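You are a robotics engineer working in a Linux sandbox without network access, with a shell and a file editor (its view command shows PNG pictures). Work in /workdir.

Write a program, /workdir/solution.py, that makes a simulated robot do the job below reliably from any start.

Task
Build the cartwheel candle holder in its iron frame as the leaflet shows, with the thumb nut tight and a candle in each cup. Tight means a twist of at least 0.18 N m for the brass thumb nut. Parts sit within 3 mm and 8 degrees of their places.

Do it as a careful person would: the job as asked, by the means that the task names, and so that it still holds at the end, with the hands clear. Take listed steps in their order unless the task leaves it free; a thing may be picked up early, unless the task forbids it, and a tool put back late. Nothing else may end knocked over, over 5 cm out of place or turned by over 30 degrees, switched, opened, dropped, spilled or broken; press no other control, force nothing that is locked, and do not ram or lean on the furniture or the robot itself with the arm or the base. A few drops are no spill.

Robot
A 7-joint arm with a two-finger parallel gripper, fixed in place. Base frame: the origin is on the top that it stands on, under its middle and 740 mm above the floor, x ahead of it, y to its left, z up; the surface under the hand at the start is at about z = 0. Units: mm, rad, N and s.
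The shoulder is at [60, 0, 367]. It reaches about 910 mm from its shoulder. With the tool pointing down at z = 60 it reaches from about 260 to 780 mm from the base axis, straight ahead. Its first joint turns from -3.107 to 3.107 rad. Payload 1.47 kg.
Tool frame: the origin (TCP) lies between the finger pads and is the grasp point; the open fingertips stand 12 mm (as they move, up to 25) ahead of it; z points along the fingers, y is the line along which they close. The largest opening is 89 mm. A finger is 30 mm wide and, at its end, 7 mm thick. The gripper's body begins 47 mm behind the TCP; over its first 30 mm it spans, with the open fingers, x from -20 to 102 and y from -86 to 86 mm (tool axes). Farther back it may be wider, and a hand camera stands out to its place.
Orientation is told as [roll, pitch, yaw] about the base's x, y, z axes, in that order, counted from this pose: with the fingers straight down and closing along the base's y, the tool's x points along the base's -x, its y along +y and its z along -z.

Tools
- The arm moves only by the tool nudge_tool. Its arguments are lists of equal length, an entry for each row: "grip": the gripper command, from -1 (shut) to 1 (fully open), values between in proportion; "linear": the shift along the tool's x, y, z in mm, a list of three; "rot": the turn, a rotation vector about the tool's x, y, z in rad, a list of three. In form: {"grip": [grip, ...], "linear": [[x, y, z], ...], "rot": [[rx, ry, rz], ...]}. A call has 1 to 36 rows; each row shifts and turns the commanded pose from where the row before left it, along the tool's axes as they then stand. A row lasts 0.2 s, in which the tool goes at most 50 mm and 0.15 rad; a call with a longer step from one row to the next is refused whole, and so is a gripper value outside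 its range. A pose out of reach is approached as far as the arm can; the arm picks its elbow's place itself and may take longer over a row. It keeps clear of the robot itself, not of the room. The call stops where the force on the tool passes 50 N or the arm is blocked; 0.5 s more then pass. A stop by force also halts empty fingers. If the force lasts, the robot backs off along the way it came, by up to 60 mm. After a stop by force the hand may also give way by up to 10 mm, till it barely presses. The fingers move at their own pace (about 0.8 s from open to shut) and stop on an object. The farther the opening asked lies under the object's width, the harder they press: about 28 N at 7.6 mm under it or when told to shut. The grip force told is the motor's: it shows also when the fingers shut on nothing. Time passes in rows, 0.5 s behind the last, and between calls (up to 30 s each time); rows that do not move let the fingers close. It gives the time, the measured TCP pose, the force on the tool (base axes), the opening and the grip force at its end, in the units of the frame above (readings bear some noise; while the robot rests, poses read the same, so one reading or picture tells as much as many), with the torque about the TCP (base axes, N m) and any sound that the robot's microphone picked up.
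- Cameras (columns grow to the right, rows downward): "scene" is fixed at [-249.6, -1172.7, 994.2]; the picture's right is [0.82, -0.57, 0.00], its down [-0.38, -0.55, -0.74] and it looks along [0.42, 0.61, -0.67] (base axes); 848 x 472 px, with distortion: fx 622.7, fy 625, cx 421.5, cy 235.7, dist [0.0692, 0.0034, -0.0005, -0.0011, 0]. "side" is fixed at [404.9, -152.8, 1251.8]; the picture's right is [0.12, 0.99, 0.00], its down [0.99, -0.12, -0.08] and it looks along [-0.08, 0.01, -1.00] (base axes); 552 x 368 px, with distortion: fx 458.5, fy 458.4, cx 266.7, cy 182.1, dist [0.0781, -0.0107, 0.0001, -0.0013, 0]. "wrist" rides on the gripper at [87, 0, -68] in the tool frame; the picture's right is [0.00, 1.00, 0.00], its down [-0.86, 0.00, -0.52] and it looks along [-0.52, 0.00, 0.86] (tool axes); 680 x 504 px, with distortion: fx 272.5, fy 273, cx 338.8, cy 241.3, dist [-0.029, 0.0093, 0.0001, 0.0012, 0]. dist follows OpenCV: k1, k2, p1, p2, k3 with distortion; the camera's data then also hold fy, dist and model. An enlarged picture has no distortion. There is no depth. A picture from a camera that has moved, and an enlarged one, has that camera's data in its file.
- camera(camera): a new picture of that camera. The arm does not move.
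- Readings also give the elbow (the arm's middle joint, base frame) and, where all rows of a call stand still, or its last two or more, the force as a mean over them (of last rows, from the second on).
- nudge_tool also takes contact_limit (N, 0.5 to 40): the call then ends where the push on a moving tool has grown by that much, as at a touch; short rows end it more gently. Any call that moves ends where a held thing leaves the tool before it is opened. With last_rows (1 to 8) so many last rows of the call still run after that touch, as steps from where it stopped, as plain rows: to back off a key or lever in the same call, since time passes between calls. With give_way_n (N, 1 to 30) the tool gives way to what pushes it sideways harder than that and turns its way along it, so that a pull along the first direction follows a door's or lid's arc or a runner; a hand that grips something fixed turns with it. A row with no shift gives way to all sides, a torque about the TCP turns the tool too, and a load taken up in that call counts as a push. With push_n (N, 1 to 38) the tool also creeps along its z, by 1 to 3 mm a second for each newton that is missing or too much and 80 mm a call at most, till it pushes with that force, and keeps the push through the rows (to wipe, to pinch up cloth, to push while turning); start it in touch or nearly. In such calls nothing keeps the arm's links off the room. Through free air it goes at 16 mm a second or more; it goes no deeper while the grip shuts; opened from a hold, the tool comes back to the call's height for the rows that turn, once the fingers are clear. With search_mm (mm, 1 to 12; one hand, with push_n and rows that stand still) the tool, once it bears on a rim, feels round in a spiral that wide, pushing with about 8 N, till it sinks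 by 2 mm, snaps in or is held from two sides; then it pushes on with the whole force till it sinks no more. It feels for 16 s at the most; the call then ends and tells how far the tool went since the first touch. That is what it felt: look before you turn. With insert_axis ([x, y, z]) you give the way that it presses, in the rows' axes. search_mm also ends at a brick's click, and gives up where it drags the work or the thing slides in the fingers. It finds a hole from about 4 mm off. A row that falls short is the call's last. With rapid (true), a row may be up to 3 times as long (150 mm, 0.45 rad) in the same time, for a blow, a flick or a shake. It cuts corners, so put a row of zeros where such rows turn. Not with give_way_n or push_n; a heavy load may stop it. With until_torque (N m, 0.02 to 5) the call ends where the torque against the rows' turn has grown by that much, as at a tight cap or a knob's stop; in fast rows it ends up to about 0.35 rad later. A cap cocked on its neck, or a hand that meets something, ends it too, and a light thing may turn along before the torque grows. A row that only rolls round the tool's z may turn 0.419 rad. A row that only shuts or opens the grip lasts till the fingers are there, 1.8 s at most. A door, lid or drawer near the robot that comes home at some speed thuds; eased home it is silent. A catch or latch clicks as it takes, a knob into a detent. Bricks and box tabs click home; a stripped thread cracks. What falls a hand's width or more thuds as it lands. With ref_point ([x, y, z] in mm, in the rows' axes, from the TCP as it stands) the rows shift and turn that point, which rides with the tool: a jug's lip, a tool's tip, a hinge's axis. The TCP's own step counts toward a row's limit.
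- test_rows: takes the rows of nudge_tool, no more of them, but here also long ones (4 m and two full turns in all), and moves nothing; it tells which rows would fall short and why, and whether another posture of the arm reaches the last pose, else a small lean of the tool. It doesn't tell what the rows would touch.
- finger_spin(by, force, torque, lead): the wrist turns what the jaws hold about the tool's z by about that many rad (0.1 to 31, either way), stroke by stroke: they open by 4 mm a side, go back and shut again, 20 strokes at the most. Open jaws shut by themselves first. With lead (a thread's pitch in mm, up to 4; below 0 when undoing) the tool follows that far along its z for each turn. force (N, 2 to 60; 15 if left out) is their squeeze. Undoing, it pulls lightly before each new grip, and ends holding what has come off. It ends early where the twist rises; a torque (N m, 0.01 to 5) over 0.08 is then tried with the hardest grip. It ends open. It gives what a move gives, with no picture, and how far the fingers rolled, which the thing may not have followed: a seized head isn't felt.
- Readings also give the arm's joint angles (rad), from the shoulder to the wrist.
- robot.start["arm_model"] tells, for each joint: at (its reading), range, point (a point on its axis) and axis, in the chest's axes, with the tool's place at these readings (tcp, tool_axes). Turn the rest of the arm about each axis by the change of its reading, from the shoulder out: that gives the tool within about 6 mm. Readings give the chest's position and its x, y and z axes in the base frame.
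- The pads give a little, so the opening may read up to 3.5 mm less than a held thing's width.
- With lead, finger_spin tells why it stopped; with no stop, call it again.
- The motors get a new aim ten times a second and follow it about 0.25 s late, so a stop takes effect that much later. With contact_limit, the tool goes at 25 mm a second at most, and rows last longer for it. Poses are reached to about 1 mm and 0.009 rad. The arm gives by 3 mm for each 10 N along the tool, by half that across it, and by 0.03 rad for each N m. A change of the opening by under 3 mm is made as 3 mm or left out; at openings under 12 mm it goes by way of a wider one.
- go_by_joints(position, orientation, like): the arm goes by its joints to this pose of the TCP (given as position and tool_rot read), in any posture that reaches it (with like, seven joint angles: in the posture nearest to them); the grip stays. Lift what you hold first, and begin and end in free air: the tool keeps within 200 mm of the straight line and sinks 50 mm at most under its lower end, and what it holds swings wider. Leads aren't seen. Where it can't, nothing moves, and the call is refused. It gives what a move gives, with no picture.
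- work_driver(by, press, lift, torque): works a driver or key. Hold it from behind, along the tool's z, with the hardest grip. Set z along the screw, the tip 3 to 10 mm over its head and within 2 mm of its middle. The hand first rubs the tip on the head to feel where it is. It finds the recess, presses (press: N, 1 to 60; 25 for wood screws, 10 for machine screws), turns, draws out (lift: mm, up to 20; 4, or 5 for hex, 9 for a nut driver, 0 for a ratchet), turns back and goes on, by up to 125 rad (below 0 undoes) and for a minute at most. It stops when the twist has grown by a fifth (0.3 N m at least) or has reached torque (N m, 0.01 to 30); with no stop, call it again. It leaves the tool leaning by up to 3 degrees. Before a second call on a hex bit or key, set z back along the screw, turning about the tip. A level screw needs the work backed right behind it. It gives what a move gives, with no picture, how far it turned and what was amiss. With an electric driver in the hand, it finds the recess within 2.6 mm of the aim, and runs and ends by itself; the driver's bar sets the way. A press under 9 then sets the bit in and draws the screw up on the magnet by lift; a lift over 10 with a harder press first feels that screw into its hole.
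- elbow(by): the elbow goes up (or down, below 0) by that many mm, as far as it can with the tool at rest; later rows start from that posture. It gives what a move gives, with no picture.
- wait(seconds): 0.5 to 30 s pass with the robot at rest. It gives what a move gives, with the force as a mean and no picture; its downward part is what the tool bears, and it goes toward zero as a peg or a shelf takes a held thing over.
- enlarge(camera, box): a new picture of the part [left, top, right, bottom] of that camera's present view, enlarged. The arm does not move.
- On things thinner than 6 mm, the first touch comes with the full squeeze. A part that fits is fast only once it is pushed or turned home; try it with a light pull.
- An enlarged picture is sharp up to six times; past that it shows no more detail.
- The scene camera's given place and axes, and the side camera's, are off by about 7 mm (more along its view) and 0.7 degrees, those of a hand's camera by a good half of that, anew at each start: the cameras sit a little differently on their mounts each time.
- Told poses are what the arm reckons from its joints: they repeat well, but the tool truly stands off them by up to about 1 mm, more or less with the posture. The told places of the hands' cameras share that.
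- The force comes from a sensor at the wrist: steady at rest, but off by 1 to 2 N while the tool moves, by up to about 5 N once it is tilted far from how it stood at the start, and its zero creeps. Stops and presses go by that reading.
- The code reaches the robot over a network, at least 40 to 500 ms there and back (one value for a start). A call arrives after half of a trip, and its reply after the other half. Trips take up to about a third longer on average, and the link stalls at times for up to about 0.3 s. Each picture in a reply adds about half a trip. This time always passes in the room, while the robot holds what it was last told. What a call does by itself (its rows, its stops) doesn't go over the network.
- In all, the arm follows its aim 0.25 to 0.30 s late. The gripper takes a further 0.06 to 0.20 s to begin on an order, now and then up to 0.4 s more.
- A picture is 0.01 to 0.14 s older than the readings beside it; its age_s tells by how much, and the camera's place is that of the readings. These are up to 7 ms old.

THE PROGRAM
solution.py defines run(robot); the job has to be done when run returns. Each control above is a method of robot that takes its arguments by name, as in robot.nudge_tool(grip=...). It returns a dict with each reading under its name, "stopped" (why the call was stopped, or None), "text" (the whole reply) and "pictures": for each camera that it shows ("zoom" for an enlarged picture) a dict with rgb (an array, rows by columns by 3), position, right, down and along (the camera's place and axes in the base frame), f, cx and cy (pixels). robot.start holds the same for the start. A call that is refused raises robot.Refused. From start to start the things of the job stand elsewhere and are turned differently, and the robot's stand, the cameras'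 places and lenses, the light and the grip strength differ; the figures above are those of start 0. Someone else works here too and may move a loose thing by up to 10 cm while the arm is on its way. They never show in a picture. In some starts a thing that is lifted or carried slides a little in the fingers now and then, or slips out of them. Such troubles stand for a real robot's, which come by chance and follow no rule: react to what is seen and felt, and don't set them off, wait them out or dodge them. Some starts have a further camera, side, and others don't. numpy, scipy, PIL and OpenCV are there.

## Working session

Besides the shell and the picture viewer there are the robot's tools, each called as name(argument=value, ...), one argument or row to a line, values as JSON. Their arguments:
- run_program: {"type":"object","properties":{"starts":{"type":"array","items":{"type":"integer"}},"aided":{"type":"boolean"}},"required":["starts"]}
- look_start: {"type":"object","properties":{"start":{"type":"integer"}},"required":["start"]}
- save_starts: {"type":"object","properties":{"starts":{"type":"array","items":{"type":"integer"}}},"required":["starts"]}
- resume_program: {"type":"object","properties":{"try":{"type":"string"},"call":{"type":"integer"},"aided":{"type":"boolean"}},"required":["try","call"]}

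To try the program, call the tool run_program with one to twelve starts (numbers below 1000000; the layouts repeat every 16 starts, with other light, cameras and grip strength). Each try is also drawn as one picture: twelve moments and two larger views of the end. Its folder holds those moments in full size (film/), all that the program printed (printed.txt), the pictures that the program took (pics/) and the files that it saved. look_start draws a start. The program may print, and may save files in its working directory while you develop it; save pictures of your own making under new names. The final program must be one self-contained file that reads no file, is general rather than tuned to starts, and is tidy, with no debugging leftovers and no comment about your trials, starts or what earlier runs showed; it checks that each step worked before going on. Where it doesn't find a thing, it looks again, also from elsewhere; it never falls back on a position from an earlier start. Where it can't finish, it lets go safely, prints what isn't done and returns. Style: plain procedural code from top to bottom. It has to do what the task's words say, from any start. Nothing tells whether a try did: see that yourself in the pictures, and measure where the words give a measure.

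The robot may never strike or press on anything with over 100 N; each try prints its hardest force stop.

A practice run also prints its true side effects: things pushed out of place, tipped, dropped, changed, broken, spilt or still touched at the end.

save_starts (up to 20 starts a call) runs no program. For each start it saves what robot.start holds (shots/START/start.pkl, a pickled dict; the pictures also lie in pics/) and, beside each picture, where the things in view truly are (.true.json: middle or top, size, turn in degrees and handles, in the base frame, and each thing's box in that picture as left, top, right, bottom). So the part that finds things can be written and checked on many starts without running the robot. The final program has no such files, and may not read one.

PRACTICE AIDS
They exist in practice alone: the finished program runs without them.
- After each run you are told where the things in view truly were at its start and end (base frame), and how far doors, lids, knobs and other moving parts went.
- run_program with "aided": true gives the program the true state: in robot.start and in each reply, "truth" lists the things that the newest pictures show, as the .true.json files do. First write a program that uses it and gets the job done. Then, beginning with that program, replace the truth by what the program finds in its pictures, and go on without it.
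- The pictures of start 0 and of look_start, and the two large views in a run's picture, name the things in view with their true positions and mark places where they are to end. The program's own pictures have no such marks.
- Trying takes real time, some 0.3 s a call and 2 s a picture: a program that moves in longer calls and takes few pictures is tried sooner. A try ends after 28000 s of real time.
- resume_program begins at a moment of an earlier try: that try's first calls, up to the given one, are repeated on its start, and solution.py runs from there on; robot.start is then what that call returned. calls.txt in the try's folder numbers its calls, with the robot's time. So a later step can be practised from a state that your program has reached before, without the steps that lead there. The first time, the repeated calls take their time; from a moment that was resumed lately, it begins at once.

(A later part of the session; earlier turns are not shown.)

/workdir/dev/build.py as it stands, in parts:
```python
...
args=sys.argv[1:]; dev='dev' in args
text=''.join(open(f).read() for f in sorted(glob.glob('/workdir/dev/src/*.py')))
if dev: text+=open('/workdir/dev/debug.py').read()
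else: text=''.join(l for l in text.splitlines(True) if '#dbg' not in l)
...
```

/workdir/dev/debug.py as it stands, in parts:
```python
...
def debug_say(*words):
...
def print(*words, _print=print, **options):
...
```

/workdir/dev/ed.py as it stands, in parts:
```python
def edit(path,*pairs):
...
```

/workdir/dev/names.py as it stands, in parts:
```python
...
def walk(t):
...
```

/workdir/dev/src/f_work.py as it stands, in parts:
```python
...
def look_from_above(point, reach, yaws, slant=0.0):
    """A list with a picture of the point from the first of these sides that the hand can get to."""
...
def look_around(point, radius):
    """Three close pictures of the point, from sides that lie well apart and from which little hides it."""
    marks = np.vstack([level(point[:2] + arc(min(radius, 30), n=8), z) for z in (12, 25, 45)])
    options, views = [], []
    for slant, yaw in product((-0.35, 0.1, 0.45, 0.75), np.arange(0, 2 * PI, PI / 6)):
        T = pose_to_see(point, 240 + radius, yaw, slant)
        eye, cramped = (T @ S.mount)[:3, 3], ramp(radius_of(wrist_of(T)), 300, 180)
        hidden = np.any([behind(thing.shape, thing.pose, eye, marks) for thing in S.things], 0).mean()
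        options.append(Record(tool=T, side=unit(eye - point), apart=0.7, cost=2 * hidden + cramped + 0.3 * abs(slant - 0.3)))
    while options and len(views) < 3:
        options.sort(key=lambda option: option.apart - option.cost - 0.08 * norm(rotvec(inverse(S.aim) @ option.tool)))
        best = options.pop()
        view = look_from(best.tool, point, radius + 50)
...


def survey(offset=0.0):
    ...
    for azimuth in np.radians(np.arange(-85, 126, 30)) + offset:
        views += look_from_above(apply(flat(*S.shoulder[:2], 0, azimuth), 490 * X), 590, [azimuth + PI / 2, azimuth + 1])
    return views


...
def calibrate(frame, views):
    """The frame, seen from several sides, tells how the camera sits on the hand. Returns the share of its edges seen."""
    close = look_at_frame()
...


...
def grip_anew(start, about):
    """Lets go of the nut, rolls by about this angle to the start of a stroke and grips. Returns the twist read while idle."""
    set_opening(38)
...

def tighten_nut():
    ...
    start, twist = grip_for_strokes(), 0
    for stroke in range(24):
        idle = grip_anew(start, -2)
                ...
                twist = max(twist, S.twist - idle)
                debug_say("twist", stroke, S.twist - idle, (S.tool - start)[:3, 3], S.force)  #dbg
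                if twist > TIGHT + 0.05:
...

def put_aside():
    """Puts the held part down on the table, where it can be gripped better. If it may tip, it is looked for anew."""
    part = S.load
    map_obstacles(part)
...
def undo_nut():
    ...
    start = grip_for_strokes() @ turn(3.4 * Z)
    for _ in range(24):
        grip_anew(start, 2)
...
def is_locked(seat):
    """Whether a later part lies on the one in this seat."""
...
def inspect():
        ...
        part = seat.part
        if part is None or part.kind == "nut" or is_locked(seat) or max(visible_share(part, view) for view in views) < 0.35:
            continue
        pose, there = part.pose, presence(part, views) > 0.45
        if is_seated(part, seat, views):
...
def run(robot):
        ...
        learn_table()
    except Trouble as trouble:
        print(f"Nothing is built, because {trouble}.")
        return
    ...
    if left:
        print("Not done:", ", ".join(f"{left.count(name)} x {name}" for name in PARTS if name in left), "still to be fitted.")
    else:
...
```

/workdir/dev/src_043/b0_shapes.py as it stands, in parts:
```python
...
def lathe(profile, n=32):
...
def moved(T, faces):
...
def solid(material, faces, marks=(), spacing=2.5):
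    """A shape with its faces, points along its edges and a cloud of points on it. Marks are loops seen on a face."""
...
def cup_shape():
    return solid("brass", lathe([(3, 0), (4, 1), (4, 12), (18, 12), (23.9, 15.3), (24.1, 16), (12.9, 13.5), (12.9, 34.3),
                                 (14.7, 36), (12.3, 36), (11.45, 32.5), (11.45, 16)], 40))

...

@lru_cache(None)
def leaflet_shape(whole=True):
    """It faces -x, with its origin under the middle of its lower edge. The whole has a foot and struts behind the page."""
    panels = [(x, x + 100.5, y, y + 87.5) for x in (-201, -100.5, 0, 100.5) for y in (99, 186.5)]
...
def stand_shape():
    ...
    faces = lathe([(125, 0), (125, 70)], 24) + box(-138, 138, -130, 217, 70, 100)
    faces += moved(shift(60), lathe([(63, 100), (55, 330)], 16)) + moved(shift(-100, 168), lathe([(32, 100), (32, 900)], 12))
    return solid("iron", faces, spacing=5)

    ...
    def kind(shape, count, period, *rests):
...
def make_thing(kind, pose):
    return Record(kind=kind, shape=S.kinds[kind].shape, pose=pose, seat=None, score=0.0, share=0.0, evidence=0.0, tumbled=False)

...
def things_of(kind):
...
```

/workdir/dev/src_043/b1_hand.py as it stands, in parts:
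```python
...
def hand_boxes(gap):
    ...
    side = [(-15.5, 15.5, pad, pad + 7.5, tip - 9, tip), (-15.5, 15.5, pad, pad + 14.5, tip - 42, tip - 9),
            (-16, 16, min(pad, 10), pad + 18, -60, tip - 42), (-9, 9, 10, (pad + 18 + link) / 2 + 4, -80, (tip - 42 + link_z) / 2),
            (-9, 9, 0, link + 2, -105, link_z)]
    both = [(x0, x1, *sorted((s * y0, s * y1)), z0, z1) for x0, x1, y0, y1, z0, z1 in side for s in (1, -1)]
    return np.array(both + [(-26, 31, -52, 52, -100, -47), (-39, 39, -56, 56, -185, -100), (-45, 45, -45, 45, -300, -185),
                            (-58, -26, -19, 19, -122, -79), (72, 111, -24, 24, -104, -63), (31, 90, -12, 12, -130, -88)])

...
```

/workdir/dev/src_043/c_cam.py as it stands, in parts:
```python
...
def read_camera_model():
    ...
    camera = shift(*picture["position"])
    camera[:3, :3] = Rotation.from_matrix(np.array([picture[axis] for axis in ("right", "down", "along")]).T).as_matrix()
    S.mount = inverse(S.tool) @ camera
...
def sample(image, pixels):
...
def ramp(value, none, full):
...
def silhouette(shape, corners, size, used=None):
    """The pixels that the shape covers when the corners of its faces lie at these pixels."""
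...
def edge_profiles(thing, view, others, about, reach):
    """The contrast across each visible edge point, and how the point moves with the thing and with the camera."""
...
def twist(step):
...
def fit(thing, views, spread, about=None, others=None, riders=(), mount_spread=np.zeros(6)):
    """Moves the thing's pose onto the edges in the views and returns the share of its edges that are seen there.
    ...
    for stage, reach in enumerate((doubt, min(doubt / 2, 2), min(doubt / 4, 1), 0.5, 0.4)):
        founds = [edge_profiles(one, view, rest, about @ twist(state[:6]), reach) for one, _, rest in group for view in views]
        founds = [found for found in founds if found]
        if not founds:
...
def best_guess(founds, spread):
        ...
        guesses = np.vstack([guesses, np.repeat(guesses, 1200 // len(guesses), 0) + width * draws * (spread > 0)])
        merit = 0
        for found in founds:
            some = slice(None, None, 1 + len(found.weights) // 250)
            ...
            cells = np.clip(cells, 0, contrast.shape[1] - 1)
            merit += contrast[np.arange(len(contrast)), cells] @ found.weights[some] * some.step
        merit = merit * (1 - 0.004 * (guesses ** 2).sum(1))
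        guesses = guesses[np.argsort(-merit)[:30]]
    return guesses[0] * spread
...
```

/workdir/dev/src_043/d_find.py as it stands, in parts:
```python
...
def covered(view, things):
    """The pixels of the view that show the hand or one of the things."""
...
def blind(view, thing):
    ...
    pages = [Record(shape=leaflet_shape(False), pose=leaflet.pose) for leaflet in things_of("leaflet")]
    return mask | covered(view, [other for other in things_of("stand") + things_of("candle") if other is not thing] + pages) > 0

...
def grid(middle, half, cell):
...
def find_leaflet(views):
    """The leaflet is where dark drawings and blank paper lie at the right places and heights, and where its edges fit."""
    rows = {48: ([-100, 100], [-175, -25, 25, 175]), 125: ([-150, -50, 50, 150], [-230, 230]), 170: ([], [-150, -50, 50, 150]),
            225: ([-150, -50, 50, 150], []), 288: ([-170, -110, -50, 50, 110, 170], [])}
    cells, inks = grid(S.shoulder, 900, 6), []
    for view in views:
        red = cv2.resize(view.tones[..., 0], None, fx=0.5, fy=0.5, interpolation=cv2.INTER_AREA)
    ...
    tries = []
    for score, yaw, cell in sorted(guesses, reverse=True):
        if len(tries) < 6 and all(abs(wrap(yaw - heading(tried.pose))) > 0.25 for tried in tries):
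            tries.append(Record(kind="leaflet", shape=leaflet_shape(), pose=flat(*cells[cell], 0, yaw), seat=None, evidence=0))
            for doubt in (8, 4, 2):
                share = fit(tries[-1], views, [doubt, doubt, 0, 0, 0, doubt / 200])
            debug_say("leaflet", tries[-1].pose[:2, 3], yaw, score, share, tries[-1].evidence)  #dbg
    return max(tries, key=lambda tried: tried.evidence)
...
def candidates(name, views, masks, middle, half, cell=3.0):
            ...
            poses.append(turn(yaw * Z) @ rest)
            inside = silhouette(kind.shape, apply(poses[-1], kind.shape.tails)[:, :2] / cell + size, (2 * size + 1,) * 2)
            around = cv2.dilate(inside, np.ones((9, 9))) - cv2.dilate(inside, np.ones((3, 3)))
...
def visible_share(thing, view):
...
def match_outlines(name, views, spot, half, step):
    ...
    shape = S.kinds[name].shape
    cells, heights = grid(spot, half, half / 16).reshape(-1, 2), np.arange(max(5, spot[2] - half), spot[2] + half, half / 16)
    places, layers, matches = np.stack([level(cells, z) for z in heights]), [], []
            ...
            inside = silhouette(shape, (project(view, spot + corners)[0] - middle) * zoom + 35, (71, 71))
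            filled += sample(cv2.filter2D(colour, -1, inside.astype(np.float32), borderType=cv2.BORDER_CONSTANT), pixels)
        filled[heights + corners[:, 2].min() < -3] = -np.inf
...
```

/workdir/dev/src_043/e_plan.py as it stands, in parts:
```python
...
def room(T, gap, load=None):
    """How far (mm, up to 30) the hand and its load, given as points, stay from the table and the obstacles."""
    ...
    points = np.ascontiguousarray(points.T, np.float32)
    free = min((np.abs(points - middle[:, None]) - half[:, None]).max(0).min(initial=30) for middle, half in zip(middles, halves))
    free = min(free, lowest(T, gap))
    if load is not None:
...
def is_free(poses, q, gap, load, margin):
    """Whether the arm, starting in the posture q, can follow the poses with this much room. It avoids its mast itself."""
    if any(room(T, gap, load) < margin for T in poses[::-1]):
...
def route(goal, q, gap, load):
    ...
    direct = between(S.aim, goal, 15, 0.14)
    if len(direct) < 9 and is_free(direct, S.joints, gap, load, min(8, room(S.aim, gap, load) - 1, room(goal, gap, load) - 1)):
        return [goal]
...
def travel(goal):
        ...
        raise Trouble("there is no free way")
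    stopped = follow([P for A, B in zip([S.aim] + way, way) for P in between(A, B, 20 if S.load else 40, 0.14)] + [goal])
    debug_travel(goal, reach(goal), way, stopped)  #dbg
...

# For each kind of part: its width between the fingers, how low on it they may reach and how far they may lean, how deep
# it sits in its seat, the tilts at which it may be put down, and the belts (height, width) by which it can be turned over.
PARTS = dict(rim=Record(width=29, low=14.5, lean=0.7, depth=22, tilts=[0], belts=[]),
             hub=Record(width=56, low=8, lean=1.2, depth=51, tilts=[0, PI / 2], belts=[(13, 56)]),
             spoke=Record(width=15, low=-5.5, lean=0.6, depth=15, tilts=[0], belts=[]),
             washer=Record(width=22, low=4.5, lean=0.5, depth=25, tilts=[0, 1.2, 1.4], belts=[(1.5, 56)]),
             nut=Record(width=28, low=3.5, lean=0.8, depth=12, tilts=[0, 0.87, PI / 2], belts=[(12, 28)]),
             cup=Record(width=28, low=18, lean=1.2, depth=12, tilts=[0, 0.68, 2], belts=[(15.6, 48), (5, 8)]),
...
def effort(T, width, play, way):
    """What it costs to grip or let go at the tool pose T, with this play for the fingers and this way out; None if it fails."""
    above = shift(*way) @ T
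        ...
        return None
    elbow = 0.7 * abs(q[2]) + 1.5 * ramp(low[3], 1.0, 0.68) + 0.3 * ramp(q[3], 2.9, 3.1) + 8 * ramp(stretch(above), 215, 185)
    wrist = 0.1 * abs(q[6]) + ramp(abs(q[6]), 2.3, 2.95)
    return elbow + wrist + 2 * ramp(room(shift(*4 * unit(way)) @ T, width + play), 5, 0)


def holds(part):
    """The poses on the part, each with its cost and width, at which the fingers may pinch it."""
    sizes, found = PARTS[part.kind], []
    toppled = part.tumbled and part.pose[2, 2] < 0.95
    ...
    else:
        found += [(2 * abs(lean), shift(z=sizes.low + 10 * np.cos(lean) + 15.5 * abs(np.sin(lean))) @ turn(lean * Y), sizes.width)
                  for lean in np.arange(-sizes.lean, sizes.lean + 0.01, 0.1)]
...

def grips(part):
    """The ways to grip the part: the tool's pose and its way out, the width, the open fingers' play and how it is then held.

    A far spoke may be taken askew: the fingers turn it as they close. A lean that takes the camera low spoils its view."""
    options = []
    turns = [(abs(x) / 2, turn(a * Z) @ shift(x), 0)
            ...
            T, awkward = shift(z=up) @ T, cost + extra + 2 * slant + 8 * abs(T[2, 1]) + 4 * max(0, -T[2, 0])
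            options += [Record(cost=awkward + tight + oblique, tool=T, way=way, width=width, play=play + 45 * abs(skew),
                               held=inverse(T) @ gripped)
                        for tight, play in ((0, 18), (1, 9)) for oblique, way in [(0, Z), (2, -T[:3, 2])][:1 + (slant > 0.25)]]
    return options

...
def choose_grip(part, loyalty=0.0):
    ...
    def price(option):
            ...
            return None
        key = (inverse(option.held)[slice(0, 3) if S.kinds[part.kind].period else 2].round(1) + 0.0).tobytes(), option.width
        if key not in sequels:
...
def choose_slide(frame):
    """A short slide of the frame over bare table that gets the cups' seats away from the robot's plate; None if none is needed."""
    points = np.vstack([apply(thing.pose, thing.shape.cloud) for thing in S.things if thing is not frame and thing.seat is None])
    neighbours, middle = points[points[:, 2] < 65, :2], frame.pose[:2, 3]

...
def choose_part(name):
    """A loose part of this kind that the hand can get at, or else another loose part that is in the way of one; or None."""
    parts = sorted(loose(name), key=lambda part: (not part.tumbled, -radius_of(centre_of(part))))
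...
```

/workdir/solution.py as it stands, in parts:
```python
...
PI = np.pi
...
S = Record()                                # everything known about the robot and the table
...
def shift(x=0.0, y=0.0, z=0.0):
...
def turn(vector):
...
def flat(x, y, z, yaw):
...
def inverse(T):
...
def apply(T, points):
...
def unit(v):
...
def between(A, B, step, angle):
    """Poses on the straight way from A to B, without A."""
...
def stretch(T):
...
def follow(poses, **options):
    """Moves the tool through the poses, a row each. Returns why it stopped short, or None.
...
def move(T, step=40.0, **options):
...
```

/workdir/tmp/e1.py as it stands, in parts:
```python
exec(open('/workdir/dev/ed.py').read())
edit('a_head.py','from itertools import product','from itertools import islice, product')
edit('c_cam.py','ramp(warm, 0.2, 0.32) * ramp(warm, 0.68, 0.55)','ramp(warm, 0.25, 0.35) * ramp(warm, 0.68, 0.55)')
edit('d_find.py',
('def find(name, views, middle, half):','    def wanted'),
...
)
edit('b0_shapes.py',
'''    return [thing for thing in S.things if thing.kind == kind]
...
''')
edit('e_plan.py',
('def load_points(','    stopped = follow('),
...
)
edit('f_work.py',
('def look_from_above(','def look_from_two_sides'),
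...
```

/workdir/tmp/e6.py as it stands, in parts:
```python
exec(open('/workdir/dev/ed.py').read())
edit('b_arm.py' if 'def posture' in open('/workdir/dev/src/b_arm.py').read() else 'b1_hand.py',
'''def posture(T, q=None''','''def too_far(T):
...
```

```bash
cd /workdir && cp -r dev/src dev/src_045 && cp solution.py tmp/before_wrap.py && cat > tmp/wrap.py <<'EOF'
exec(open('/workdir/dev/ed.py').read())
edit('b0_shapes.py',
'''    return solid("brass", lathe([(3, 0), (4, 1), (4, 12), (18, 12), (23.9, 15.3), (24.1, 16), (12.9, 13.5), (12.9, 34.3),
                                 (14.7, 36), (12.3, 36), (11.45, 32.5), (11.45, 16)], 40))''',
'''    return solid("brass", lathe([(3, 0), (4, 1), (4, 12), (18, 12), (23.9, 15.3), (24.1, 16), (12.9, 13.5),
                                 (12.9, 34.3), (14.7, 36), (12.3, 36), (11.45, 32.5), (11.45, 16)], 40))''',
'"""It faces -x, with its origin under the middle of its lower edge. The whole has a foot and struts behind the page."""',
'"""It faces -x, with its origin under the middle of its lower edge. The whole has a foot and struts too."""',
'''    faces += moved(shift(60), lathe([(63, 100), (55, 330)], 16)) + moved(shift(-100, 168), lathe([(32, 100), (32, 900)], 12))''',
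'''    faces += moved(shift(60), lathe([(63, 100), (55, 330)], 16))
    faces += moved(shift(-100, 168), lathe([(32, 100), (32, 900)], 12))''',
'''    return Record(kind=kind, shape=S.kinds[kind].shape, pose=pose, seat=None, score=0.0, share=0.0, evidence=0.0, tumbled=False)''',
'''    return Record(kind=kind, shape=S.kinds[kind].shape, pose=pose, seat=None, tumbled=False,
                  score=0.0, share=0.0, evidence=0.0)''')
edit('b1_hand.py',
('            (-16, 16, min(pad, 10)', '    both = '),
'''            (-16, 16, min(pad, 10), pad + 18, -60, tip - 42),
            (-9, 9, 10, (pad + 18 + link) / 2 + 4, -80, (tip - 42 + link_z) / 2), (-9, 9, 0, link + 2, -105, link_z)]
    body = [(-26, 31, -52, 52, -100, -47), (-39, 39, -56, 56, -185, -100), (-45, 45, -45, 45, -300, -185),
            (-58, -26, -19, 19, -122, -79), (72, 111, -24, 24, -104, -63), (31, 90, -12, 12, -130, -88)]
''',
('    return np.array(both + [', '\n\n@lru_cache'), '    return np.array(both + body)\n')
edit('c_cam.py',
'''    camera[:3, :3] = Rotation.from_matrix(np.array([picture[axis] for axis in ("right", "down", "along")]).T).as_matrix()''',
'''    camera[:3, :3] = Rotation.from_matrix(np.c_[picture["right"], picture["down"], picture["along"]]).as_matrix()''',
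'''        founds = [edge_profiles(one, view, rest, about @ twist(state[:6]), reach) for one, _, rest in group for view in views]''',
'''        founds = [edge_profiles(one, view, rest, about @ twist(state[:6]), reach)
                  for one, _, rest in group for view in views]''')
edit('d_find.py',
'''    return mask | covered(view, [other for other in things_of("stand") + things_of("candle") if other is not thing] + pages) > 0''',
'''    tall = [other for other in things_of("stand") + things_of("candle") if other is not thing]
    return mask | covered(view, tall + pages) > 0''',
'"""The leaflet is where dark drawings and blank paper lie at the right places and heights, and where its edges fit."""',
'"""The leaflet is where dark drawings and blank paper lie at the right places and heights, and its edges fit."""',
('    rows = {48:', '    cells, inks'),
'''    rows = {48: ([-100, 100], [-175, -25, 25, 175]), 125: ([-150, -50, 50, 150], [-230, 230]),
            170: ([], [-150, -50, 50, 150]), 225: ([-150, -50, 50, 150], []),
            288: ([-170, -110, -50, 50, 110, 170], [])}         # mm up the page: the dark and the blank spots across it
''',
'''            tries.append(Record(kind="leaflet", shape=leaflet_shape(), pose=flat(*cells[cell], 0, yaw), seat=None, evidence=0))''',
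'''            pose = flat(*cells[cell], 0, yaw)
            tries.append(Record(kind="leaflet", shape=leaflet_shape(), pose=pose, seat=None, evidence=0))''',
'''                share = fit(tries[-1], views, [doubt, doubt, 0, 0, 0, doubt / 200])
            debug_say("leaflet", tries[-1].pose[:2, 3], yaw, score, share, tries[-1].evidence)  #dbg''',
'''                fit(tries[-1], views, [doubt, doubt, 0, 0, 0, doubt / 200])
            debug_say("leaflet", tries[-1].pose[:2, 3], yaw, tries[-1].evidence)  #dbg''',
'''    for score, yaw, cell in sorted(guesses, reverse=True):''', '''    for _, yaw, cell in sorted(guesses, reverse=True):''',
'''            inside = silhouette(kind.shape, apply(poses[-1], kind.shape.tails)[:, :2] / cell + size, (2 * size + 1,) * 2)''',
'''            corners = apply(poses[-1], kind.shape.tails)[:, :2] / cell + size
            inside = silhouette(kind.shape, corners, (2 * size + 1,) * 2)''',
'''    cells, heights = grid(spot, half, half / 16).reshape(-1, 2), np.arange(max(5, spot[2] - half), spot[2] + half, half / 16)''',
'''    cells = grid(spot, half, half / 16).reshape(-1, 2)
    heights = np.arange(max(5, spot[2] - half), spot[2] + half, half / 16)''',
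'''            filled += sample(cv2.filter2D(colour, -1, inside.astype(np.float32), borderType=cv2.BORDER_CONSTANT), pixels)''',
'''            held = cv2.filter2D(colour, -1, inside.astype(np.float32), borderType=cv2.BORDER_CONSTANT)
            filled += sample(held, pixels)''')
edit('e_plan.py',
'''    free = min((np.abs(points - middle[:, None]) - half[:, None]).max(0).min(initial=30) for middle, half in zip(middles, halves))''',
'''    free = min((np.abs(points - middle[:, None]) - half[:, None]).max(0).min(initial=30)
               for middle, half in zip(middles, halves))''',
'"""Whether the arm, starting in the posture q, can follow the poses with this much room. It avoids its mast itself."""',
'"""Whether the arm, from the posture q, can follow the poses with this much room. It avoids its mast itself."""',
'''    if len(direct) < 9 and is_free(direct, S.joints, gap, load, min(8, room(S.aim, gap, load) - 1, room(goal, gap, load) - 1)):''',
'''    margin = min(8, room(S.aim, gap, load) - 1, room(goal, gap, load) - 1)
    if len(direct) < 9 and is_free(direct, S.joints, gap, load, margin):''',
'''    stopped = follow([P for A, B in zip([S.aim] + way, way) for P in between(A, B, 20 if S.load else 40, 0.14)] + [goal])''',
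'''    step = 20 if S.load else 40
    stopped = follow([P for A, B in zip([S.aim] + way, way) for P in between(A, B, step, 0.14)] + [goal])''',
('# For each kind of part', 'PARTS = '),
'''# For each kind of part: its width between the fingers, how low on it they may reach and how far they may lean,
# how deep it sits in its seat, the tilts at which it may be put down, and the belts (height, width) by which it
# can be turned over.
''',
'"""What it costs to grip or let go at the tool pose T, with this play for the fingers and this way out; None if it fails."""',
'"""What it costs to grip or let go at the tool pose T, with this play and this way out; None if it fails."""',
('    elbow = 0.7 * abs(q[2])', '\n\ndef holds'),
'''    elbow = 0.7 * abs(q[2]) + 1.5 * ramp(low[3], 1.0, 0.68) + 0.3 * ramp(q[3], 2.9, 3.1)
    shoulder, wrist = 8 * ramp(stretch(above), 215, 185), 0.1 * abs(q[6]) + ramp(abs(q[6]), 2.3, 2.95)
    return elbow + shoulder + wrist + 2 * ramp(room(shift(*4 * unit(way)) @ T, width + play), 5, 0)
''',
('        found += [(2 * abs(lean), shift(z=sizes.low', '\n\ndef grips'),
'''        for lean in np.arange(-sizes.lean, sizes.lean + 0.01, 0.1):
            height = sizes.low + 10 * np.cos(lean) + 15.5 * abs(np.sin(lean))
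            found.append((2 * abs(lean), shift(z=height) @ turn(lean * Y), sizes.width))
    for rank, (height, width) in enumerate(sizes.belts if toppled else []):
        found += [(1 + 2 * rank + 2 * abs(lean), shift(z=height) @ turn(lean * Y), width)
                  for lean in np.linspace(-3, 3, 31)]
    return found
''',
('    """The ways to grip the part:', '    options = []'),
'''    """The ways to grip the part: the tool's pose and way out, the width, the fingers' play and how it is then held.

    A far spoke may be taken askew: the fingers turn it as they close.
    A lean that takes the camera low spoils its view."""
''',
('            options += [Record(cost=awkward', '    return options'),
'''            ways = [(0, Z), (2, -T[:3, 2])] if slant > 0.25 else [(0, Z)]
            options += [Record(cost=awkward + tight + oblique, tool=T, way=way, width=width, play=play + 45 * abs(skew),
                               held=inverse(T) @ gripped)
                        for tight, play in ((0, 18), (1, 9)) for oblique, way in ways]
''',
'''        key = (inverse(option.held)[slice(0, 3) if S.kinds[part.kind].period else 2].round(1) + 0.0).tobytes(), option.width''',
'''        telling = inverse(option.held)[slice(0, 3) if S.kinds[part.kind].period else 2]
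        key = (telling.round(1) + 0.0).tobytes(), option.width''',
('    """A short slide of the frame', '    neighbours, middle'),
'''    """A short slide of the frame that gets the cups' seats away from the robot's plate; None if none is needed."""
    others = [thing for thing in S.things if thing is not frame and thing.seat is None]
    points = np.vstack([apply(thing.pose, thing.shape.cloud) for thing in others])
''',
'"""A loose part of this kind that the hand can get at, or else another loose part that is in the way of one; or None."""',
'"""A loose part of this kind that the hand can get at, or else another that is in the way of one; or None."""')
edit('f_work.py',
'''        options.append(Record(tool=T, side=unit(eye - point), apart=0.7, cost=2 * hidden + cramped + 0.3 * abs(slant - 0.3)))''',
'''        cost = 2 * hidden + cramped + 0.3 * abs(slant - 0.3)
        options.append(Record(tool=T, side=unit(eye - point), apart=0.7, cost=cost))''',
'''        views += look_from_above(apply(flat(*S.shoulder[:2], 0, azimuth), 490 * X), 590, [azimuth + PI / 2, azimuth + 1])''',
'''        point = apply(flat(*S.shoulder[:2], 0, azimuth), 490 * X)
        views += look_from_above(point, 590, [azimuth + PI / 2, azimuth + 1])''',
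'"""The frame, seen from several sides, tells how the camera sits on the hand. Returns the share of its edges seen."""',
'"""The frame, seen from all sides, tells how the camera sits on the hand. Returns the share of its edges seen."""',
'"""Lets go of the nut, rolls by about this angle to the start of a stroke and grips. Returns the twist read while idle."""',
'"""Lets go of the nut, rolls by about this angle to the start of a stroke and grips. Returns the idle twist."""',
'''        if part is None or part.kind == "nut" or is_locked(seat) or max(visible_share(part, view) for view in views) < 0.35:
            continue
''',
'''        if part is None or part.kind == "nut" or is_locked(seat):
            continue
        if max(visible_share(part, view) for view in views) < 0.35:
            continue
''',
'''        print("Not done:", ", ".join(f"{left.count(name)} x {name}" for name in PARTS if name in left), "still to be fitted.")''',
'''        counts = ", ".join(f"{left.count(name)} x {name}" for name in PARTS if name in left)
        print(f"Not done: {counts} still to be fitted.")''',
'''    except Trouble as trouble:
        print(f"Nothing is built''', '''    except (Trouble, robot.Refused) as trouble:
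        print(f"Nothing is built''',
'''            put_aside()
    except Trouble:
        move(shift(z=-S.aim''', '''            put_aside()
    except (Trouble, S.robot.Refused):
        move(shift(z=-S.aim''')
EOF
python3 tmp/wrap.py && python3 dev/build.py && python3 dev/names.py; awk 'length>120' solution.py; diff tmp/before_wrap.py solution.py | head -250
```

```text
1916 lines
undefined set()
unused {'stroke'}
217,218c217,218
<     return solid("brass", lathe([(3, 0), (4, 1), (4, 12), (18, 12), (23.9, 15.3), (24.1, 16), (12.9, 13.5), (12.9, 34.3),
<                                  (14.7, 36), (12.3, 36), (11.45, 32.5), (11.45, 16)], 40))
---
>     return solid("brass", lathe([(3, 0), (4, 1), (4, 12), (18, 12), (23.9, 15.3), (24.1, 16), (12.9, 13.5),
>                                  (12.9, 34.3), (14.7, 36), (12.3, 36), (11.45, 32.5), (11.45, 16)], 40))
232c232
<     """It faces -x, with its origin under the middle of its lower edge. The whole has a foot and struts behind the page."""
---
>     """It faces -x, with its origin under the middle of its lower edge. The whole has a foot and struts too."""
244c244,245
<     faces += moved(shift(60), lathe([(63, 100), (55, 330)], 16)) + moved(shift(-100, 168), lathe([(32, 100), (32, 900)], 12))
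---
>     faces += moved(shift(60), lathe([(63, 100), (55, 330)], 16))
>     faces += moved(shift(-100, 168), lathe([(32, 100), (32, 900)], 12))
261c262,263
<     return Record(kind=kind, shape=S.kinds[kind].shape, pose=pose, seat=None, score=0.0, share=0.0, evidence=0.0, tumbled=False)
---
>     return Record(kind=kind, shape=S.kinds[kind].shape, pose=pose, seat=None, tumbled=False,
>                   score=0.0, share=0.0, evidence=0.0)
292,293c294,297
<             (-16, 16, min(pad, 10), pad + 18, -60, tip - 42), (-9, 9, 10, (pad + 18 + link) / 2 + 4, -80, (tip - 42 + link_z) / 2),
<             (-9, 9, 0, link + 2, -105, link_z)]
---
>             (-16, 16, min(pad, 10), pad + 18, -60, tip - 42),
>             (-9, 9, 10, (pad + 18 + link) / 2 + 4, -80, (tip - 42 + link_z) / 2), (-9, 9, 0, link + 2, -105, link_z)]
>     body = [(-26, 31, -52, 52, -100, -47), (-39, 39, -56, 56, -185, -100), (-45, 45, -45, 45, -300, -185),
>             (-58, -26, -19, 19, -122, -79), (72, 111, -24, 24, -104, -63), (31, 90, -12, 12, -130, -88)]
295,296c299
<     return np.array(both + [(-26, 31, -52, 52, -100, -47), (-39, 39, -56, 56, -185, -100), (-45, 45, -45, 45, -300, -185),
<                             (-58, -26, -19, 19, -122, -79), (72, 111, -24, 24, -104, -63), (31, 90, -12, 12, -130, -88)])
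---
>     return np.array(both + body)
441c444
<     camera[:3, :3] = Rotation.from_matrix(np.array([picture[axis] for axis in ("right", "down", "along")]).T).as_matrix()
---
>     camera[:3, :3] = Rotation.from_matrix(np.c_[picture["right"], picture["down"], picture["along"]]).as_matrix()
591c594,595
<         founds = [edge_profiles(one, view, rest, about @ twist(state[:6]), reach) for one, _, rest in group for view in views]
---
>         founds = [edge_profiles(one, view, rest, about @ twist(state[:6]), reach)
>                   for one, _, rest in group for view in views]
667c671,672
<     return mask | covered(view, [other for other in things_of("stand") + things_of("candle") if other is not thing] + pages) > 0
---
>     tall = [other for other in things_of("stand") + things_of("candle") if other is not thing]
>     return mask | covered(view, tall + pages) > 0
689,691c694,697
<     """The leaflet is where dark drawings and blank paper lie at the right places and heights, and where its edges fit."""
<     rows = {48: ([-100, 100], [-175, -25, 25, 175]), 125: ([-150, -50, 50, 150], [-230, 230]), 170: ([], [-150, -50, 50, 150]),
<             225: ([-150, -50, 50, 150], []), 288: ([-170, -110, -50, 50, 110, 170], [])}
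---
>     """The leaflet is where dark drawings and blank paper lie at the right places and heights, and its edges fit."""
>     rows = {48: ([-100, 100], [-175, -25, 25, 175]), 125: ([-150, -50, 50, 150], [-230, 230]),
>             170: ([], [-150, -50, 50, 150]), 225: ([-150, -50, 50, 150], []),
>             288: ([-170, -110, -50, 50, 110, 170], [])}         # mm up the page: the dark and the blank spots across it
707c713
<     for score, yaw, cell in sorted(guesses, reverse=True):
---
>     for _, yaw, cell in sorted(guesses, reverse=True):
709c715,716
<             tries.append(Record(kind="leaflet", shape=leaflet_shape(), pose=flat(*cells[cell], 0, yaw), seat=None, evidence=0))
---
>             pose = flat(*cells[cell], 0, yaw)
>             tries.append(Record(kind="leaflet", shape=leaflet_shape(), pose=pose, seat=None, evidence=0))
711c718
<                 share = fit(tries[-1], views, [doubt, doubt, 0, 0, 0, doubt / 200])
---
>                 fit(tries[-1], views, [doubt, doubt, 0, 0, 0, doubt / 200])
735c742,743
<             inside = silhouette(kind.shape, apply(poses[-1], kind.shape.tails)[:, :2] / cell + size, (2 * size + 1,) * 2)
---
>             corners = apply(poses[-1], kind.shape.tails)[:, :2] / cell + size
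>             inside = silhouette(kind.shape, corners, (2 * size + 1,) * 2)
847c855,856
<     cells, heights = grid(spot, half, half / 16).reshape(-1, 2), np.arange(max(5, spot[2] - half), spot[2] + half, half / 16)
---
>     cells = grid(spot, half, half / 16).reshape(-1, 2)
>     heights = np.arange(max(5, spot[2] - half), spot[2] + half, half / 16)
860c869,870
<             filled += sample(cv2.filter2D(colour, -1, inside.astype(np.float32), borderType=cv2.BORDER_CONSTANT), pixels)
---
>             held = cv2.filter2D(colour, -1, inside.astype(np.float32), borderType=cv2.BORDER_CONSTANT)
>             filled += sample(held, pixels)
915c925,926
<     free = min((np.abs(points - middle[:, None]) - half[:, None]).max(0).min(initial=30) for middle, half in zip(middles, halves))
---
>     free = min((np.abs(points - middle[:, None]) - half[:, None]).max(0).min(initial=30)
>                for middle, half in zip(middles, halves))
976c987
<     """Whether the arm, starting in the posture q, can follow the poses with this much room. It avoids its mast itself."""
---
>     """Whether the arm, from the posture q, can follow the poses with this much room. It avoids its mast itself."""
989c1000,1001
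<     if len(direct) < 9 and is_free(direct, S.joints, gap, load, min(8, room(S.aim, gap, load) - 1, room(goal, gap, load) - 1)):
---
>     margin = min(8, room(S.aim, gap, load) - 1, room(goal, gap, load) - 1)
>     if len(direct) < 9 and is_free(direct, S.joints, gap, load, margin):
1024c1036,1037
<     stopped = follow([P for A, B in zip([S.aim] + way, way) for P in between(A, B, 20 if S.load else 40, 0.14)] + [goal])
---
>     step = 20 if S.load else 40
>     stopped = follow([P for A, B in zip([S.aim] + way, way) for P in between(A, B, step, 0.14)] + [goal])
1066,1067c1079,1081
< # For each kind of part: its width between the fingers, how low on it they may reach and how far they may lean, how deep
< # it sits in its seat, the tilts at which it may be put down, and the belts (height, width) by which it can be turned over.
---
> # For each kind of part: its width between the fingers, how low on it they may reach and how far they may lean,
> # how deep it sits in its seat, the tilts at which it may be put down, and the belts (height, width) by which it
> # can be turned over.
1112c1126
<     """What it costs to grip or let go at the tool pose T, with this play for the fingers and this way out; None if it fails."""
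---
>     """What it costs to grip or let go at the tool pose T, with this play and this way out; None if it fails."""
1120,1122c1134,1136
<     elbow = 0.7 * abs(q[2]) + 1.5 * ramp(low[3], 1.0, 0.68) + 0.3 * ramp(q[3], 2.9, 3.1) + 8 * ramp(stretch(above), 215, 185)
<     wrist = 0.1 * abs(q[6]) + ramp(abs(q[6]), 2.3, 2.95)
<     return elbow + wrist + 2 * ramp(room(shift(*4 * unit(way)) @ T, width + play), 5, 0)
---
>     elbow = 0.7 * abs(q[2]) + 1.5 * ramp(low[3], 1.0, 0.68) + 0.3 * ramp(q[3], 2.9, 3.1)
>     shoulder, wrist = 8 * ramp(stretch(above), 215, 185), 0.1 * abs(q[6]) + ramp(abs(q[6]), 2.3, 2.95)
>     return elbow + shoulder + wrist + 2 * ramp(room(shift(*4 * unit(way)) @ T, width + play), 5, 0)
1132,1135c1146,1152
<         found += [(2 * abs(lean), shift(z=sizes.low + 10 * np.cos(lean) + 15.5 * abs(np.sin(lean))) @ turn(lean * Y), sizes.width)
<                   for lean in np.arange(-sizes.lean, sizes.lean + 0.01, 0.1)]
<     return found + [(1 + 2 * rank + 2 * abs(lean), shift(z=height) @ turn(lean * Y), width)
<                     for rank, (height, width) in enumerate(sizes.belts) for lean in np.linspace(-3, 3, 31) if toppled]
---
>         for lean in np.arange(-sizes.lean, sizes.lean + 0.01, 0.1):
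>             height = sizes.low + 10 * np.cos(lean) + 15.5 * abs(np.sin(lean))
>             found.append((2 * abs(lean), shift(z=height) @ turn(lean * Y), sizes.width))
>     for rank, (height, width) in enumerate(sizes.belts if toppled else []):
>         found += [(1 + 2 * rank + 2 * abs(lean), shift(z=height) @ turn(lean * Y), width)
>                   for lean in np.linspace(-3, 3, 31)]
>     return found
1139c1156
<     """The ways to grip the part: the tool's pose and its way out, the width, the open fingers' play and how it is then held.
---
>     """The ways to grip the part: the tool's pose and way out, the width, the fingers' play and how it is then held.
1141c1158,1159
<     A far spoke may be taken askew: the fingers turn it as they close. A lean that takes the camera low spoils its view."""
---
>     A far spoke may be taken askew: the fingers turn it as they close.
>     A lean that takes the camera low spoils its view."""
1153a1172
>             ways = [(0, Z), (2, -T[:3, 2])] if slant > 0.25 else [(0, Z)]
1156c1175
<                         for tight, play in ((0, 18), (1, 9)) for oblique, way in [(0, Z), (2, -T[:3, 2])][:1 + (slant > 0.25)]]
---
>                         for tight, play in ((0, 18), (1, 9)) for oblique, way in ways]
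1218c1237,1238
<         key = (inverse(option.held)[slice(0, 3) if S.kinds[part.kind].period else 2].round(1) + 0.0).tobytes(), option.width
---
>         telling = inverse(option.held)[slice(0, 3) if S.kinds[part.kind].period else 2]
>         key = (telling.round(1) + 0.0).tobytes(), option.width
1226,1227c1246,1248
<     """A short slide of the frame over bare table that gets the cups' seats away from the robot's plate; None if none is needed."""
<     points = np.vstack([apply(thing.pose, thing.shape.cloud) for thing in S.things if thing is not frame and thing.seat is None])
---
>     """A short slide of the frame that gets the cups' seats away from the robot's plate; None if none is needed."""
>     others = [thing for thing in S.things if thing is not frame and thing.seat is None]
>     points = np.vstack([apply(thing.pose, thing.shape.cloud) for thing in others])
1240c1261
<     """A loose part of this kind that the hand can get at, or else another loose part that is in the way of one; or None."""
---
>     """A loose part of this kind that the hand can get at, or else another that is in the way of one; or None."""
1287c1308,1309
<         options.append(Record(tool=T, side=unit(eye - point), apart=0.7, cost=2 * hidden + cramped + 0.3 * abs(slant - 0.3)))
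---
>         cost = 2 * hidden + cramped + 0.3 * abs(slant - 0.3)
>         options.append(Record(tool=T, side=unit(eye - point), apart=0.7, cost=cost))
1303c1325,1326
<         views += look_from_above(apply(flat(*S.shoulder[:2], 0, azimuth), 490 * X), 590, [azimuth + PI / 2, azimuth + 1])
---
>         point = apply(flat(*S.shoulder[:2], 0, azimuth), 490 * X)
>         views += look_from_above(point, 590, [azimuth + PI / 2, azimuth + 1])
1314c1337
<     """The frame, seen from several sides, tells how the camera sits on the hand. Returns the share of its edges seen."""
---
>     """The frame, seen from all sides, tells how the camera sits on the hand. Returns the share of its edges seen."""
1623c1646
<     """Lets go of the nut, rolls by about this angle to the start of a stroke and grips. Returns the twist read while idle."""
---
>     """Lets go of the nut, rolls by about this angle to the start of a stroke and grips. Returns the idle twist."""
1772c1795,1797
<         if part is None or part.kind == "nut" or is_locked(seat) or max(visible_share(part, view) for view in views) < 0.35:
---
>         if part is None or part.kind == "nut" or is_locked(seat):
>             continue
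>         if max(visible_share(part, view) for view in views) < 0.35:
1862c1887
<     except Trouble:
---
>     except (Trouble, S.robot.Refused):
1880c1905
<     except Trouble as trouble:
---
>     except (Trouble, robot.Refused) as trouble:
1888c1913,1914
<         print("Not done:", ", ".join(f"{left.count(name)} x {name}" for name in PARTS if name in left), "still to be fitted.")
---
>         counts = ", ".join(f"{left.count(name)} x {name}" for name in PARTS if name in left)
>         print(f"Not done: {counts} still to be fitted.")
```

```bash
cd /workdir && python3 - <<'EOF'
import re,glob,ast
exec(open('/workdir/dev/ed.py').read())
edit('f_work.py','for stroke in range(24):','for _ in range(24):','debug_say("twist", stroke, ','debug_say("twist", ')
for f in glob.glob('dev/src/*.py')+['dev/debug.py']+glob.glob('tmp/drops*.py')+glob.glob('tmp/upto*.py'):
    s=open(f).read(); t=s
    t=re.sub(r'(?<![\w."])twist\(', 'displacement(', t)
    t=re.sub(r'(?<![\w."])reach\(', 'clear_posture(', t)
    if t!=s: open(f,'w').write(t); print(f)
EOF
python3 dev/build.py && python3 dev/names.py; awk 'length>120' solution.py
python3 - <<'EOF'
import ast
t=ast.parse(open('/workdir/solution.py').read())
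fn={n.name for n in t.body if isinstance(n,ast.FunctionDef)}
for n in t.body:
    if isinstance(n,ast.FunctionDef):
        loc={x.id for x in ast.walk(n) if isinstance(x,ast.Name) and isinstance(x.ctx,ast.Store)}|{x.arg for x in ast.walk(n) if isinstance(x,ast.arg)}
        if loc&fn: print(n.name, loc&fn)
used={x.id for x in ast.walk(t) if isinstance(x,ast.Name) and isinstance(x.ctx,ast.Load)}
print('unused functions',fn-used)
attrs_set={x.attr for x in ast.walk(t) if isinstance(x,ast.Attribute) and isinstance(x.ctx,ast.Store)}|{k.arg for x in ast.walk(t) if isinstance(x,ast.Call) and getattr(x.func,'id','')=='Record' for k in x.keywords}
attrs_used={x.attr for x in ast.walk(t) if isinstance(x,ast.Attribute) and isinstance(x.ctx,ast.Load)}
print('attrs never read',attrs_set-attrs_used)
EOF
```

```text
dev/src/e_plan.py
dev/src/c_cam.py
dev/src/f_work.py
1916 lines
undefined set()
unused set()
best_guess {'merit'}
unused functions {'run'}
attrs never read set()
```

```bash
cd /workdir && python3 - <<'EOF'
exec(open('/workdir/dev/ed.py').read())
edit('c_cam.py','        merit = 0\n','        totals = 0\n','            merit += contrast','            totals += contrast','        merit = merit * (1 - 0.004','        totals = totals * (1 - 0.004','np.argsort(-merit)','np.argsort(-totals)')
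EOF
awk 'length>120' dev/src/*.py | grep -v "#dbg"; python3 dev/build.py dev && python3 dev/names.py; grep -n "reach\b" dev/debug.py; cat dev/s.sh
```

```text
2055 lines
undefined set()
unused {'debug_load', 'debug_overlay'}
#!/bin/bash
/workdir/dev/sum.sh $1 | sed 's/\[c[0-9]* p[0-9]* arm was stopped on its way: dropped on purpose.\]//g; s/{[^}]*}//g; s/([0-2],-\?[0-2])//g; s/\b[a-z][a-z][a-z]:0 //g; s/arm was stopped on its way: stopped in row/SLIP?/g; s/\[c[0-9]* p[0-9]* The [^]]*\]//g' | cut -c1-${2:-420}
```

```bash
cd /workdir && grep -c "debug_say" solution.py && ls runs | tail -3
```

```text
32
043_start63
044_start33
045_start33
```

run_program(
  starts=[72],
)

```text
start 72: the program ran to its end; ended at 1173 s after 498 calls; force stops 0; side effects: none; picture: runs/046_start72/film.png
truly, at the start (base frame, mm): iron wheel frame middle [290.0, 148.0, 32.0], turned 45.0 degrees; curved rim piece middle [133.0, 282.0, 13.0], turned 136.0 degrees; brass candle cup middle [388.0, -26.0, 18.0], turned -12.0 degrees; beeswax candle middle [511.0, 80.0, 56.0], turned -43.0 degrees; curved rim piece middle [84.0, 340.0, 13.0], turned 135.0 degrees; brass candle cup middle [521.0, -26.0, 28.0], turned -43.0 degrees; beeswax candle middle [569.0, 25.0, 56.0], turned -43.0 degrees; curved rim piece middle [21.0, 416.0, 13.0], turned 132.0 degrees; brass candle cup middle [289.0, -116.0, 18.0], turned -41.0 degrees; beeswax candle middle [628.0, -30.0, 56.0], turned -43.0 degrees; slotted wheel hub middle [-5.0, 667.0, 13.0], turned 123.0 degrees; wheel spoke middle [550.0, -299.0, 8.0], turned -169.0 degrees; wheel spoke middle [402.0, -140.0, 8.0], turned 80.0 degrees; wheel spoke middle [621.0, -204.0, 8.0], turned -100.0 degrees; wheel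 spoke middle [645.0, 172.0, 8.0], turned -15.0 degrees; wheel spoke middle [378.0, -280.0, 8.0], turned -176.0 degrees
truly, at the end (base frame, mm): iron wheel frame middle [289.0, 148.0, 32.0], turned 45.0 degrees; curved rim piece middle [193.0, 175.0, 26.0], turned 165.0 degrees; brass candle cup middle [378.0, 239.0, 45.0], turned 47.0 degrees; beeswax candle middle [169.0, 181.0, 94.0], turned 31.0 degrees; curved rim piece middle [315.0, 51.0, 26.0], turned -75.0 degrees; brass candle cup middle [322.0, 26.0, 45.0], turned -45.0 degrees; beeswax candle middle [379.0, 239.0, 94.0], turned -14.0 degrees; curved rim piece middle [359.0, 219.0, 26.0], turned 45.0 degrees; brass candle cup middle [168.0, 181.0, 45.0], turned -12.0 degrees; beeswax candle middle [322.0, 26.0, 94.0], turned -47.0 degrees; slotted wheel hub middle [289.0, 148.0, 26.0], turned 104.0 degrees; wheel spoke middle [240.0, 199.0, 32.0], turned -45.0 degrees; wheel spoke middle [221.0, 131.0, 32.0], turned -165.0 degrees; wheel spoke middle [339.0, 98.0, 32.0], turned -45.0 degrees; wheel spoke middle [308.0, 217.0, 32.0], turned 76.0 degrees; wheel spoke middle [271.0, 80.0, 32.0], turned -105.0 degrees
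The nut took a twist of 0.26 N m.
The candle holder is built, with the nut tight and a candle in each cup.
```

View /workdir/runs/046_start72/film.png

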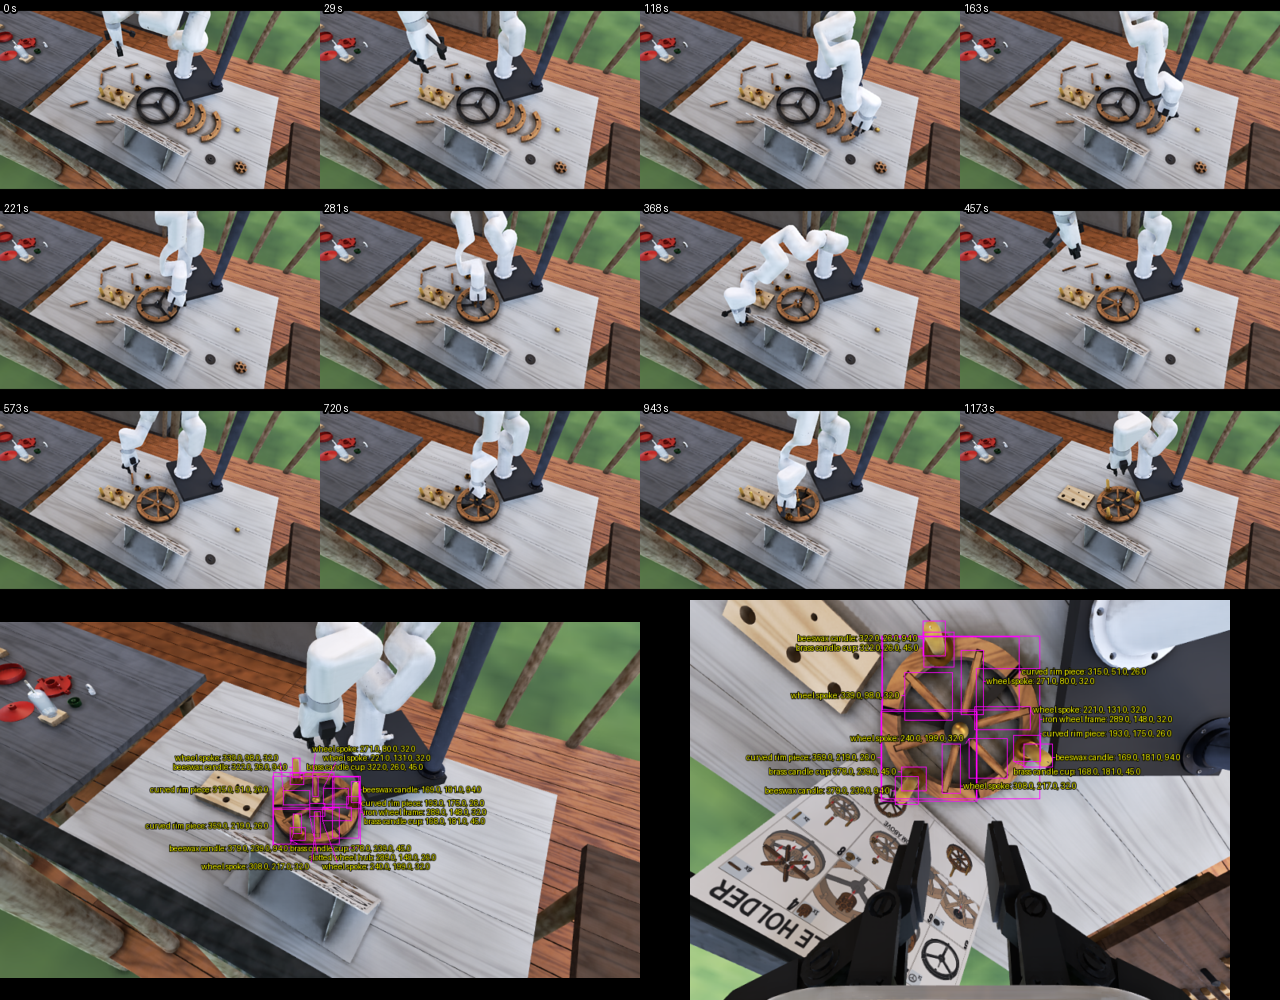

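```bash
cd /workdir; dev/s.sh 046_start72 900; grep -n "slid" runs/046_start72/log.txt; cat runs/046_start72/printed.txt
```

```text
== 046_start72
rim:1 rim:1 rim:1 hub:1 spo:5 spo:1 spo:3 spo:5 spo:1 spo:5F was:1 tw0.05=[-0.2 tw0.08=[-0.2 tw0.26=[-0.3 nut:3  cup:1 cup:5F cup:1 can:1 can:1 can:1 
36:  72.5 c28 p12 cpu50 slide [20.  0.] None
58: 142.0 c47 p17 cpu55 slide [20.  0.] None
81: 195.8 c67 p22 cpu59 slide [20.  0.] None
284: 623.8 c261 p69 cpu135 slide [20.  0.] None
The nut took a twist of 0.26 N m.
The candle holder is built, with the nut tight and a candle in each cup.
```

```bash
cd /workdir && grep -n -A28 "^def make_room" dev/src_043/f_work.py; grep -n "slid" runs/04[45]_*/log.txt runs/03[0-9]_*/log.txt runs/04[0-3]_*/log.txt | head -30
```

```text
289:def make_room():
290-    """Where the robot's plate is in the way, takes the frame by its bare stud and slides it off a little."""
291-    frame = things_of("frame")[0]
292-    slide = choose_slide(frame)
293-    if slide is None:
294-        return
295-    map_obstacles()
296-    options = [Record(cost=0, tool=flat(*frame.pose[:2, 3], 45 + fingertip(8), yaw) @ DOWN)
297-               for yaw in np.arange(0, 2 * PI, PI / 6)]
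298-    grip = next(ranked(options, lambda option: effort(option.tool, 8, 22, 45 * Z)), None)
299-    debug_say("slide", slide[:2, 3], grip and grip.cost)  #dbg
300-    S.opening = 30
301-    if grip is None or not gets_to(shift(z=45) @ grip.tool):
302-        return
303-    if not move(grip.tool, 5, contact_limit=7):
304-        set_opening(0)
305-        before = S.tool
306-        move(shift(z=5) @ S.aim, 2)         # takes most of its weight
307-        move(slide @ S.aim, 3, contact_limit=20)
308-        move(shift(z=-5) @ S.aim, 2)
309-        debug_say("slid", (S.tool - before)[:3, 3], S.gap, S.force)  #dbg
310-        place_frame(shift(*(S.tool - before)[:2, 3]) @ frame.pose, frame.pose)
311-    S.width = S.gap
312-    let_go(18, 65)
313-    find_frame_again()
314-
315-
316-def place_in(seat, pose):
317-    """The pose that a part has in this seat, turned as near to the given pose as the seat allows."""
runs/037_start29/log.txt:28:  63.3 c28 p12 cpu36 slide [30.  0.] 0.1
runs/037_start29/log.txt:29: 105.5 c32 p12 cpu36 slid [30.  -0.6 -2. ] 7.2 [-0.3 -0.1 -6. ]
runs/038_start38/log.txt:28:  60.4 c28 p12 cpu39 slide [15.  0.] 0.01
runs/038_start38/log.txt:30: 101.5 c32 p12 cpu39 slid [13.3 -1.9 -2.7] 7.1 [ 0.5 -0.8 -6.7]
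runs/038_start40/log.txt:25:  68.8 c28 p12 cpu35 slide [20.  0.] 0.07
runs/038_start40/log.txt:27: 111.4 c32 p12 cpu35 slid [19.5  0.  -2.1] 7.3 [-0.1  0.2 -6.4]
runs/039_start56/log.txt:35:  69.9 c28 p12 cpu41 slide [20.  0.] 0.07
runs/039_start56/log.txt:38: 111.3 c32 p12 cpu42 slid [ 0.5  0.1 -0.4] 7.2 [-0.3 -0.2  0.2]
runs/039_start56/log.txt:64: 164.0 c58 p19 cpu48 slide [20.  0.] 0.07
runs/039_start56/log.txt:66: 175.2 c62 p19 cpu48 slid [ 1.  -0.7 -1.3] 7.2 [ 3.2 -0.6 -0.3]
runs/039_start56/log.txt:90: 241.1 c89 p26 cpu53 slide [20.  0.] 0.08
runs/039_start56/log.txt:91: 251.3 c93 p26 cpu53 slid [14.  -0.3 -2.4] 7.2 [-7.   0.4 -0.1]
runs/039_start56/log.txt:381: 894.4 c413 p96 cpu136 slide [15.  0.] 0.05
runs/039_start56/log.txt:383: 904.8 c417 p96 cpu136 slid [ 4.9  0.3 -0.2] 27.6 [ 8.3 -3.3  0.3]
runs/039_start58/log.txt:35:  67.5 c28 p12 cpu39 slide [20.  0.] 0.16
runs/039_start58/log.txt:37: 105.8 c32 p12 cpu40 slid [ 0.7 -0.5 -1.2] 7.6 [ 0.3  1.4 -0.2]
runs/039_start58/log.txt:50: 131.3 c44 p16 cpu43 slide [25.  0.] 0.16
runs/039_start58/log.txt:51: 143.1 c48 p16 cpu44 slid [25.2 -0.7 -2.3] 7.6 [-0.1  0.  -5.9]
```

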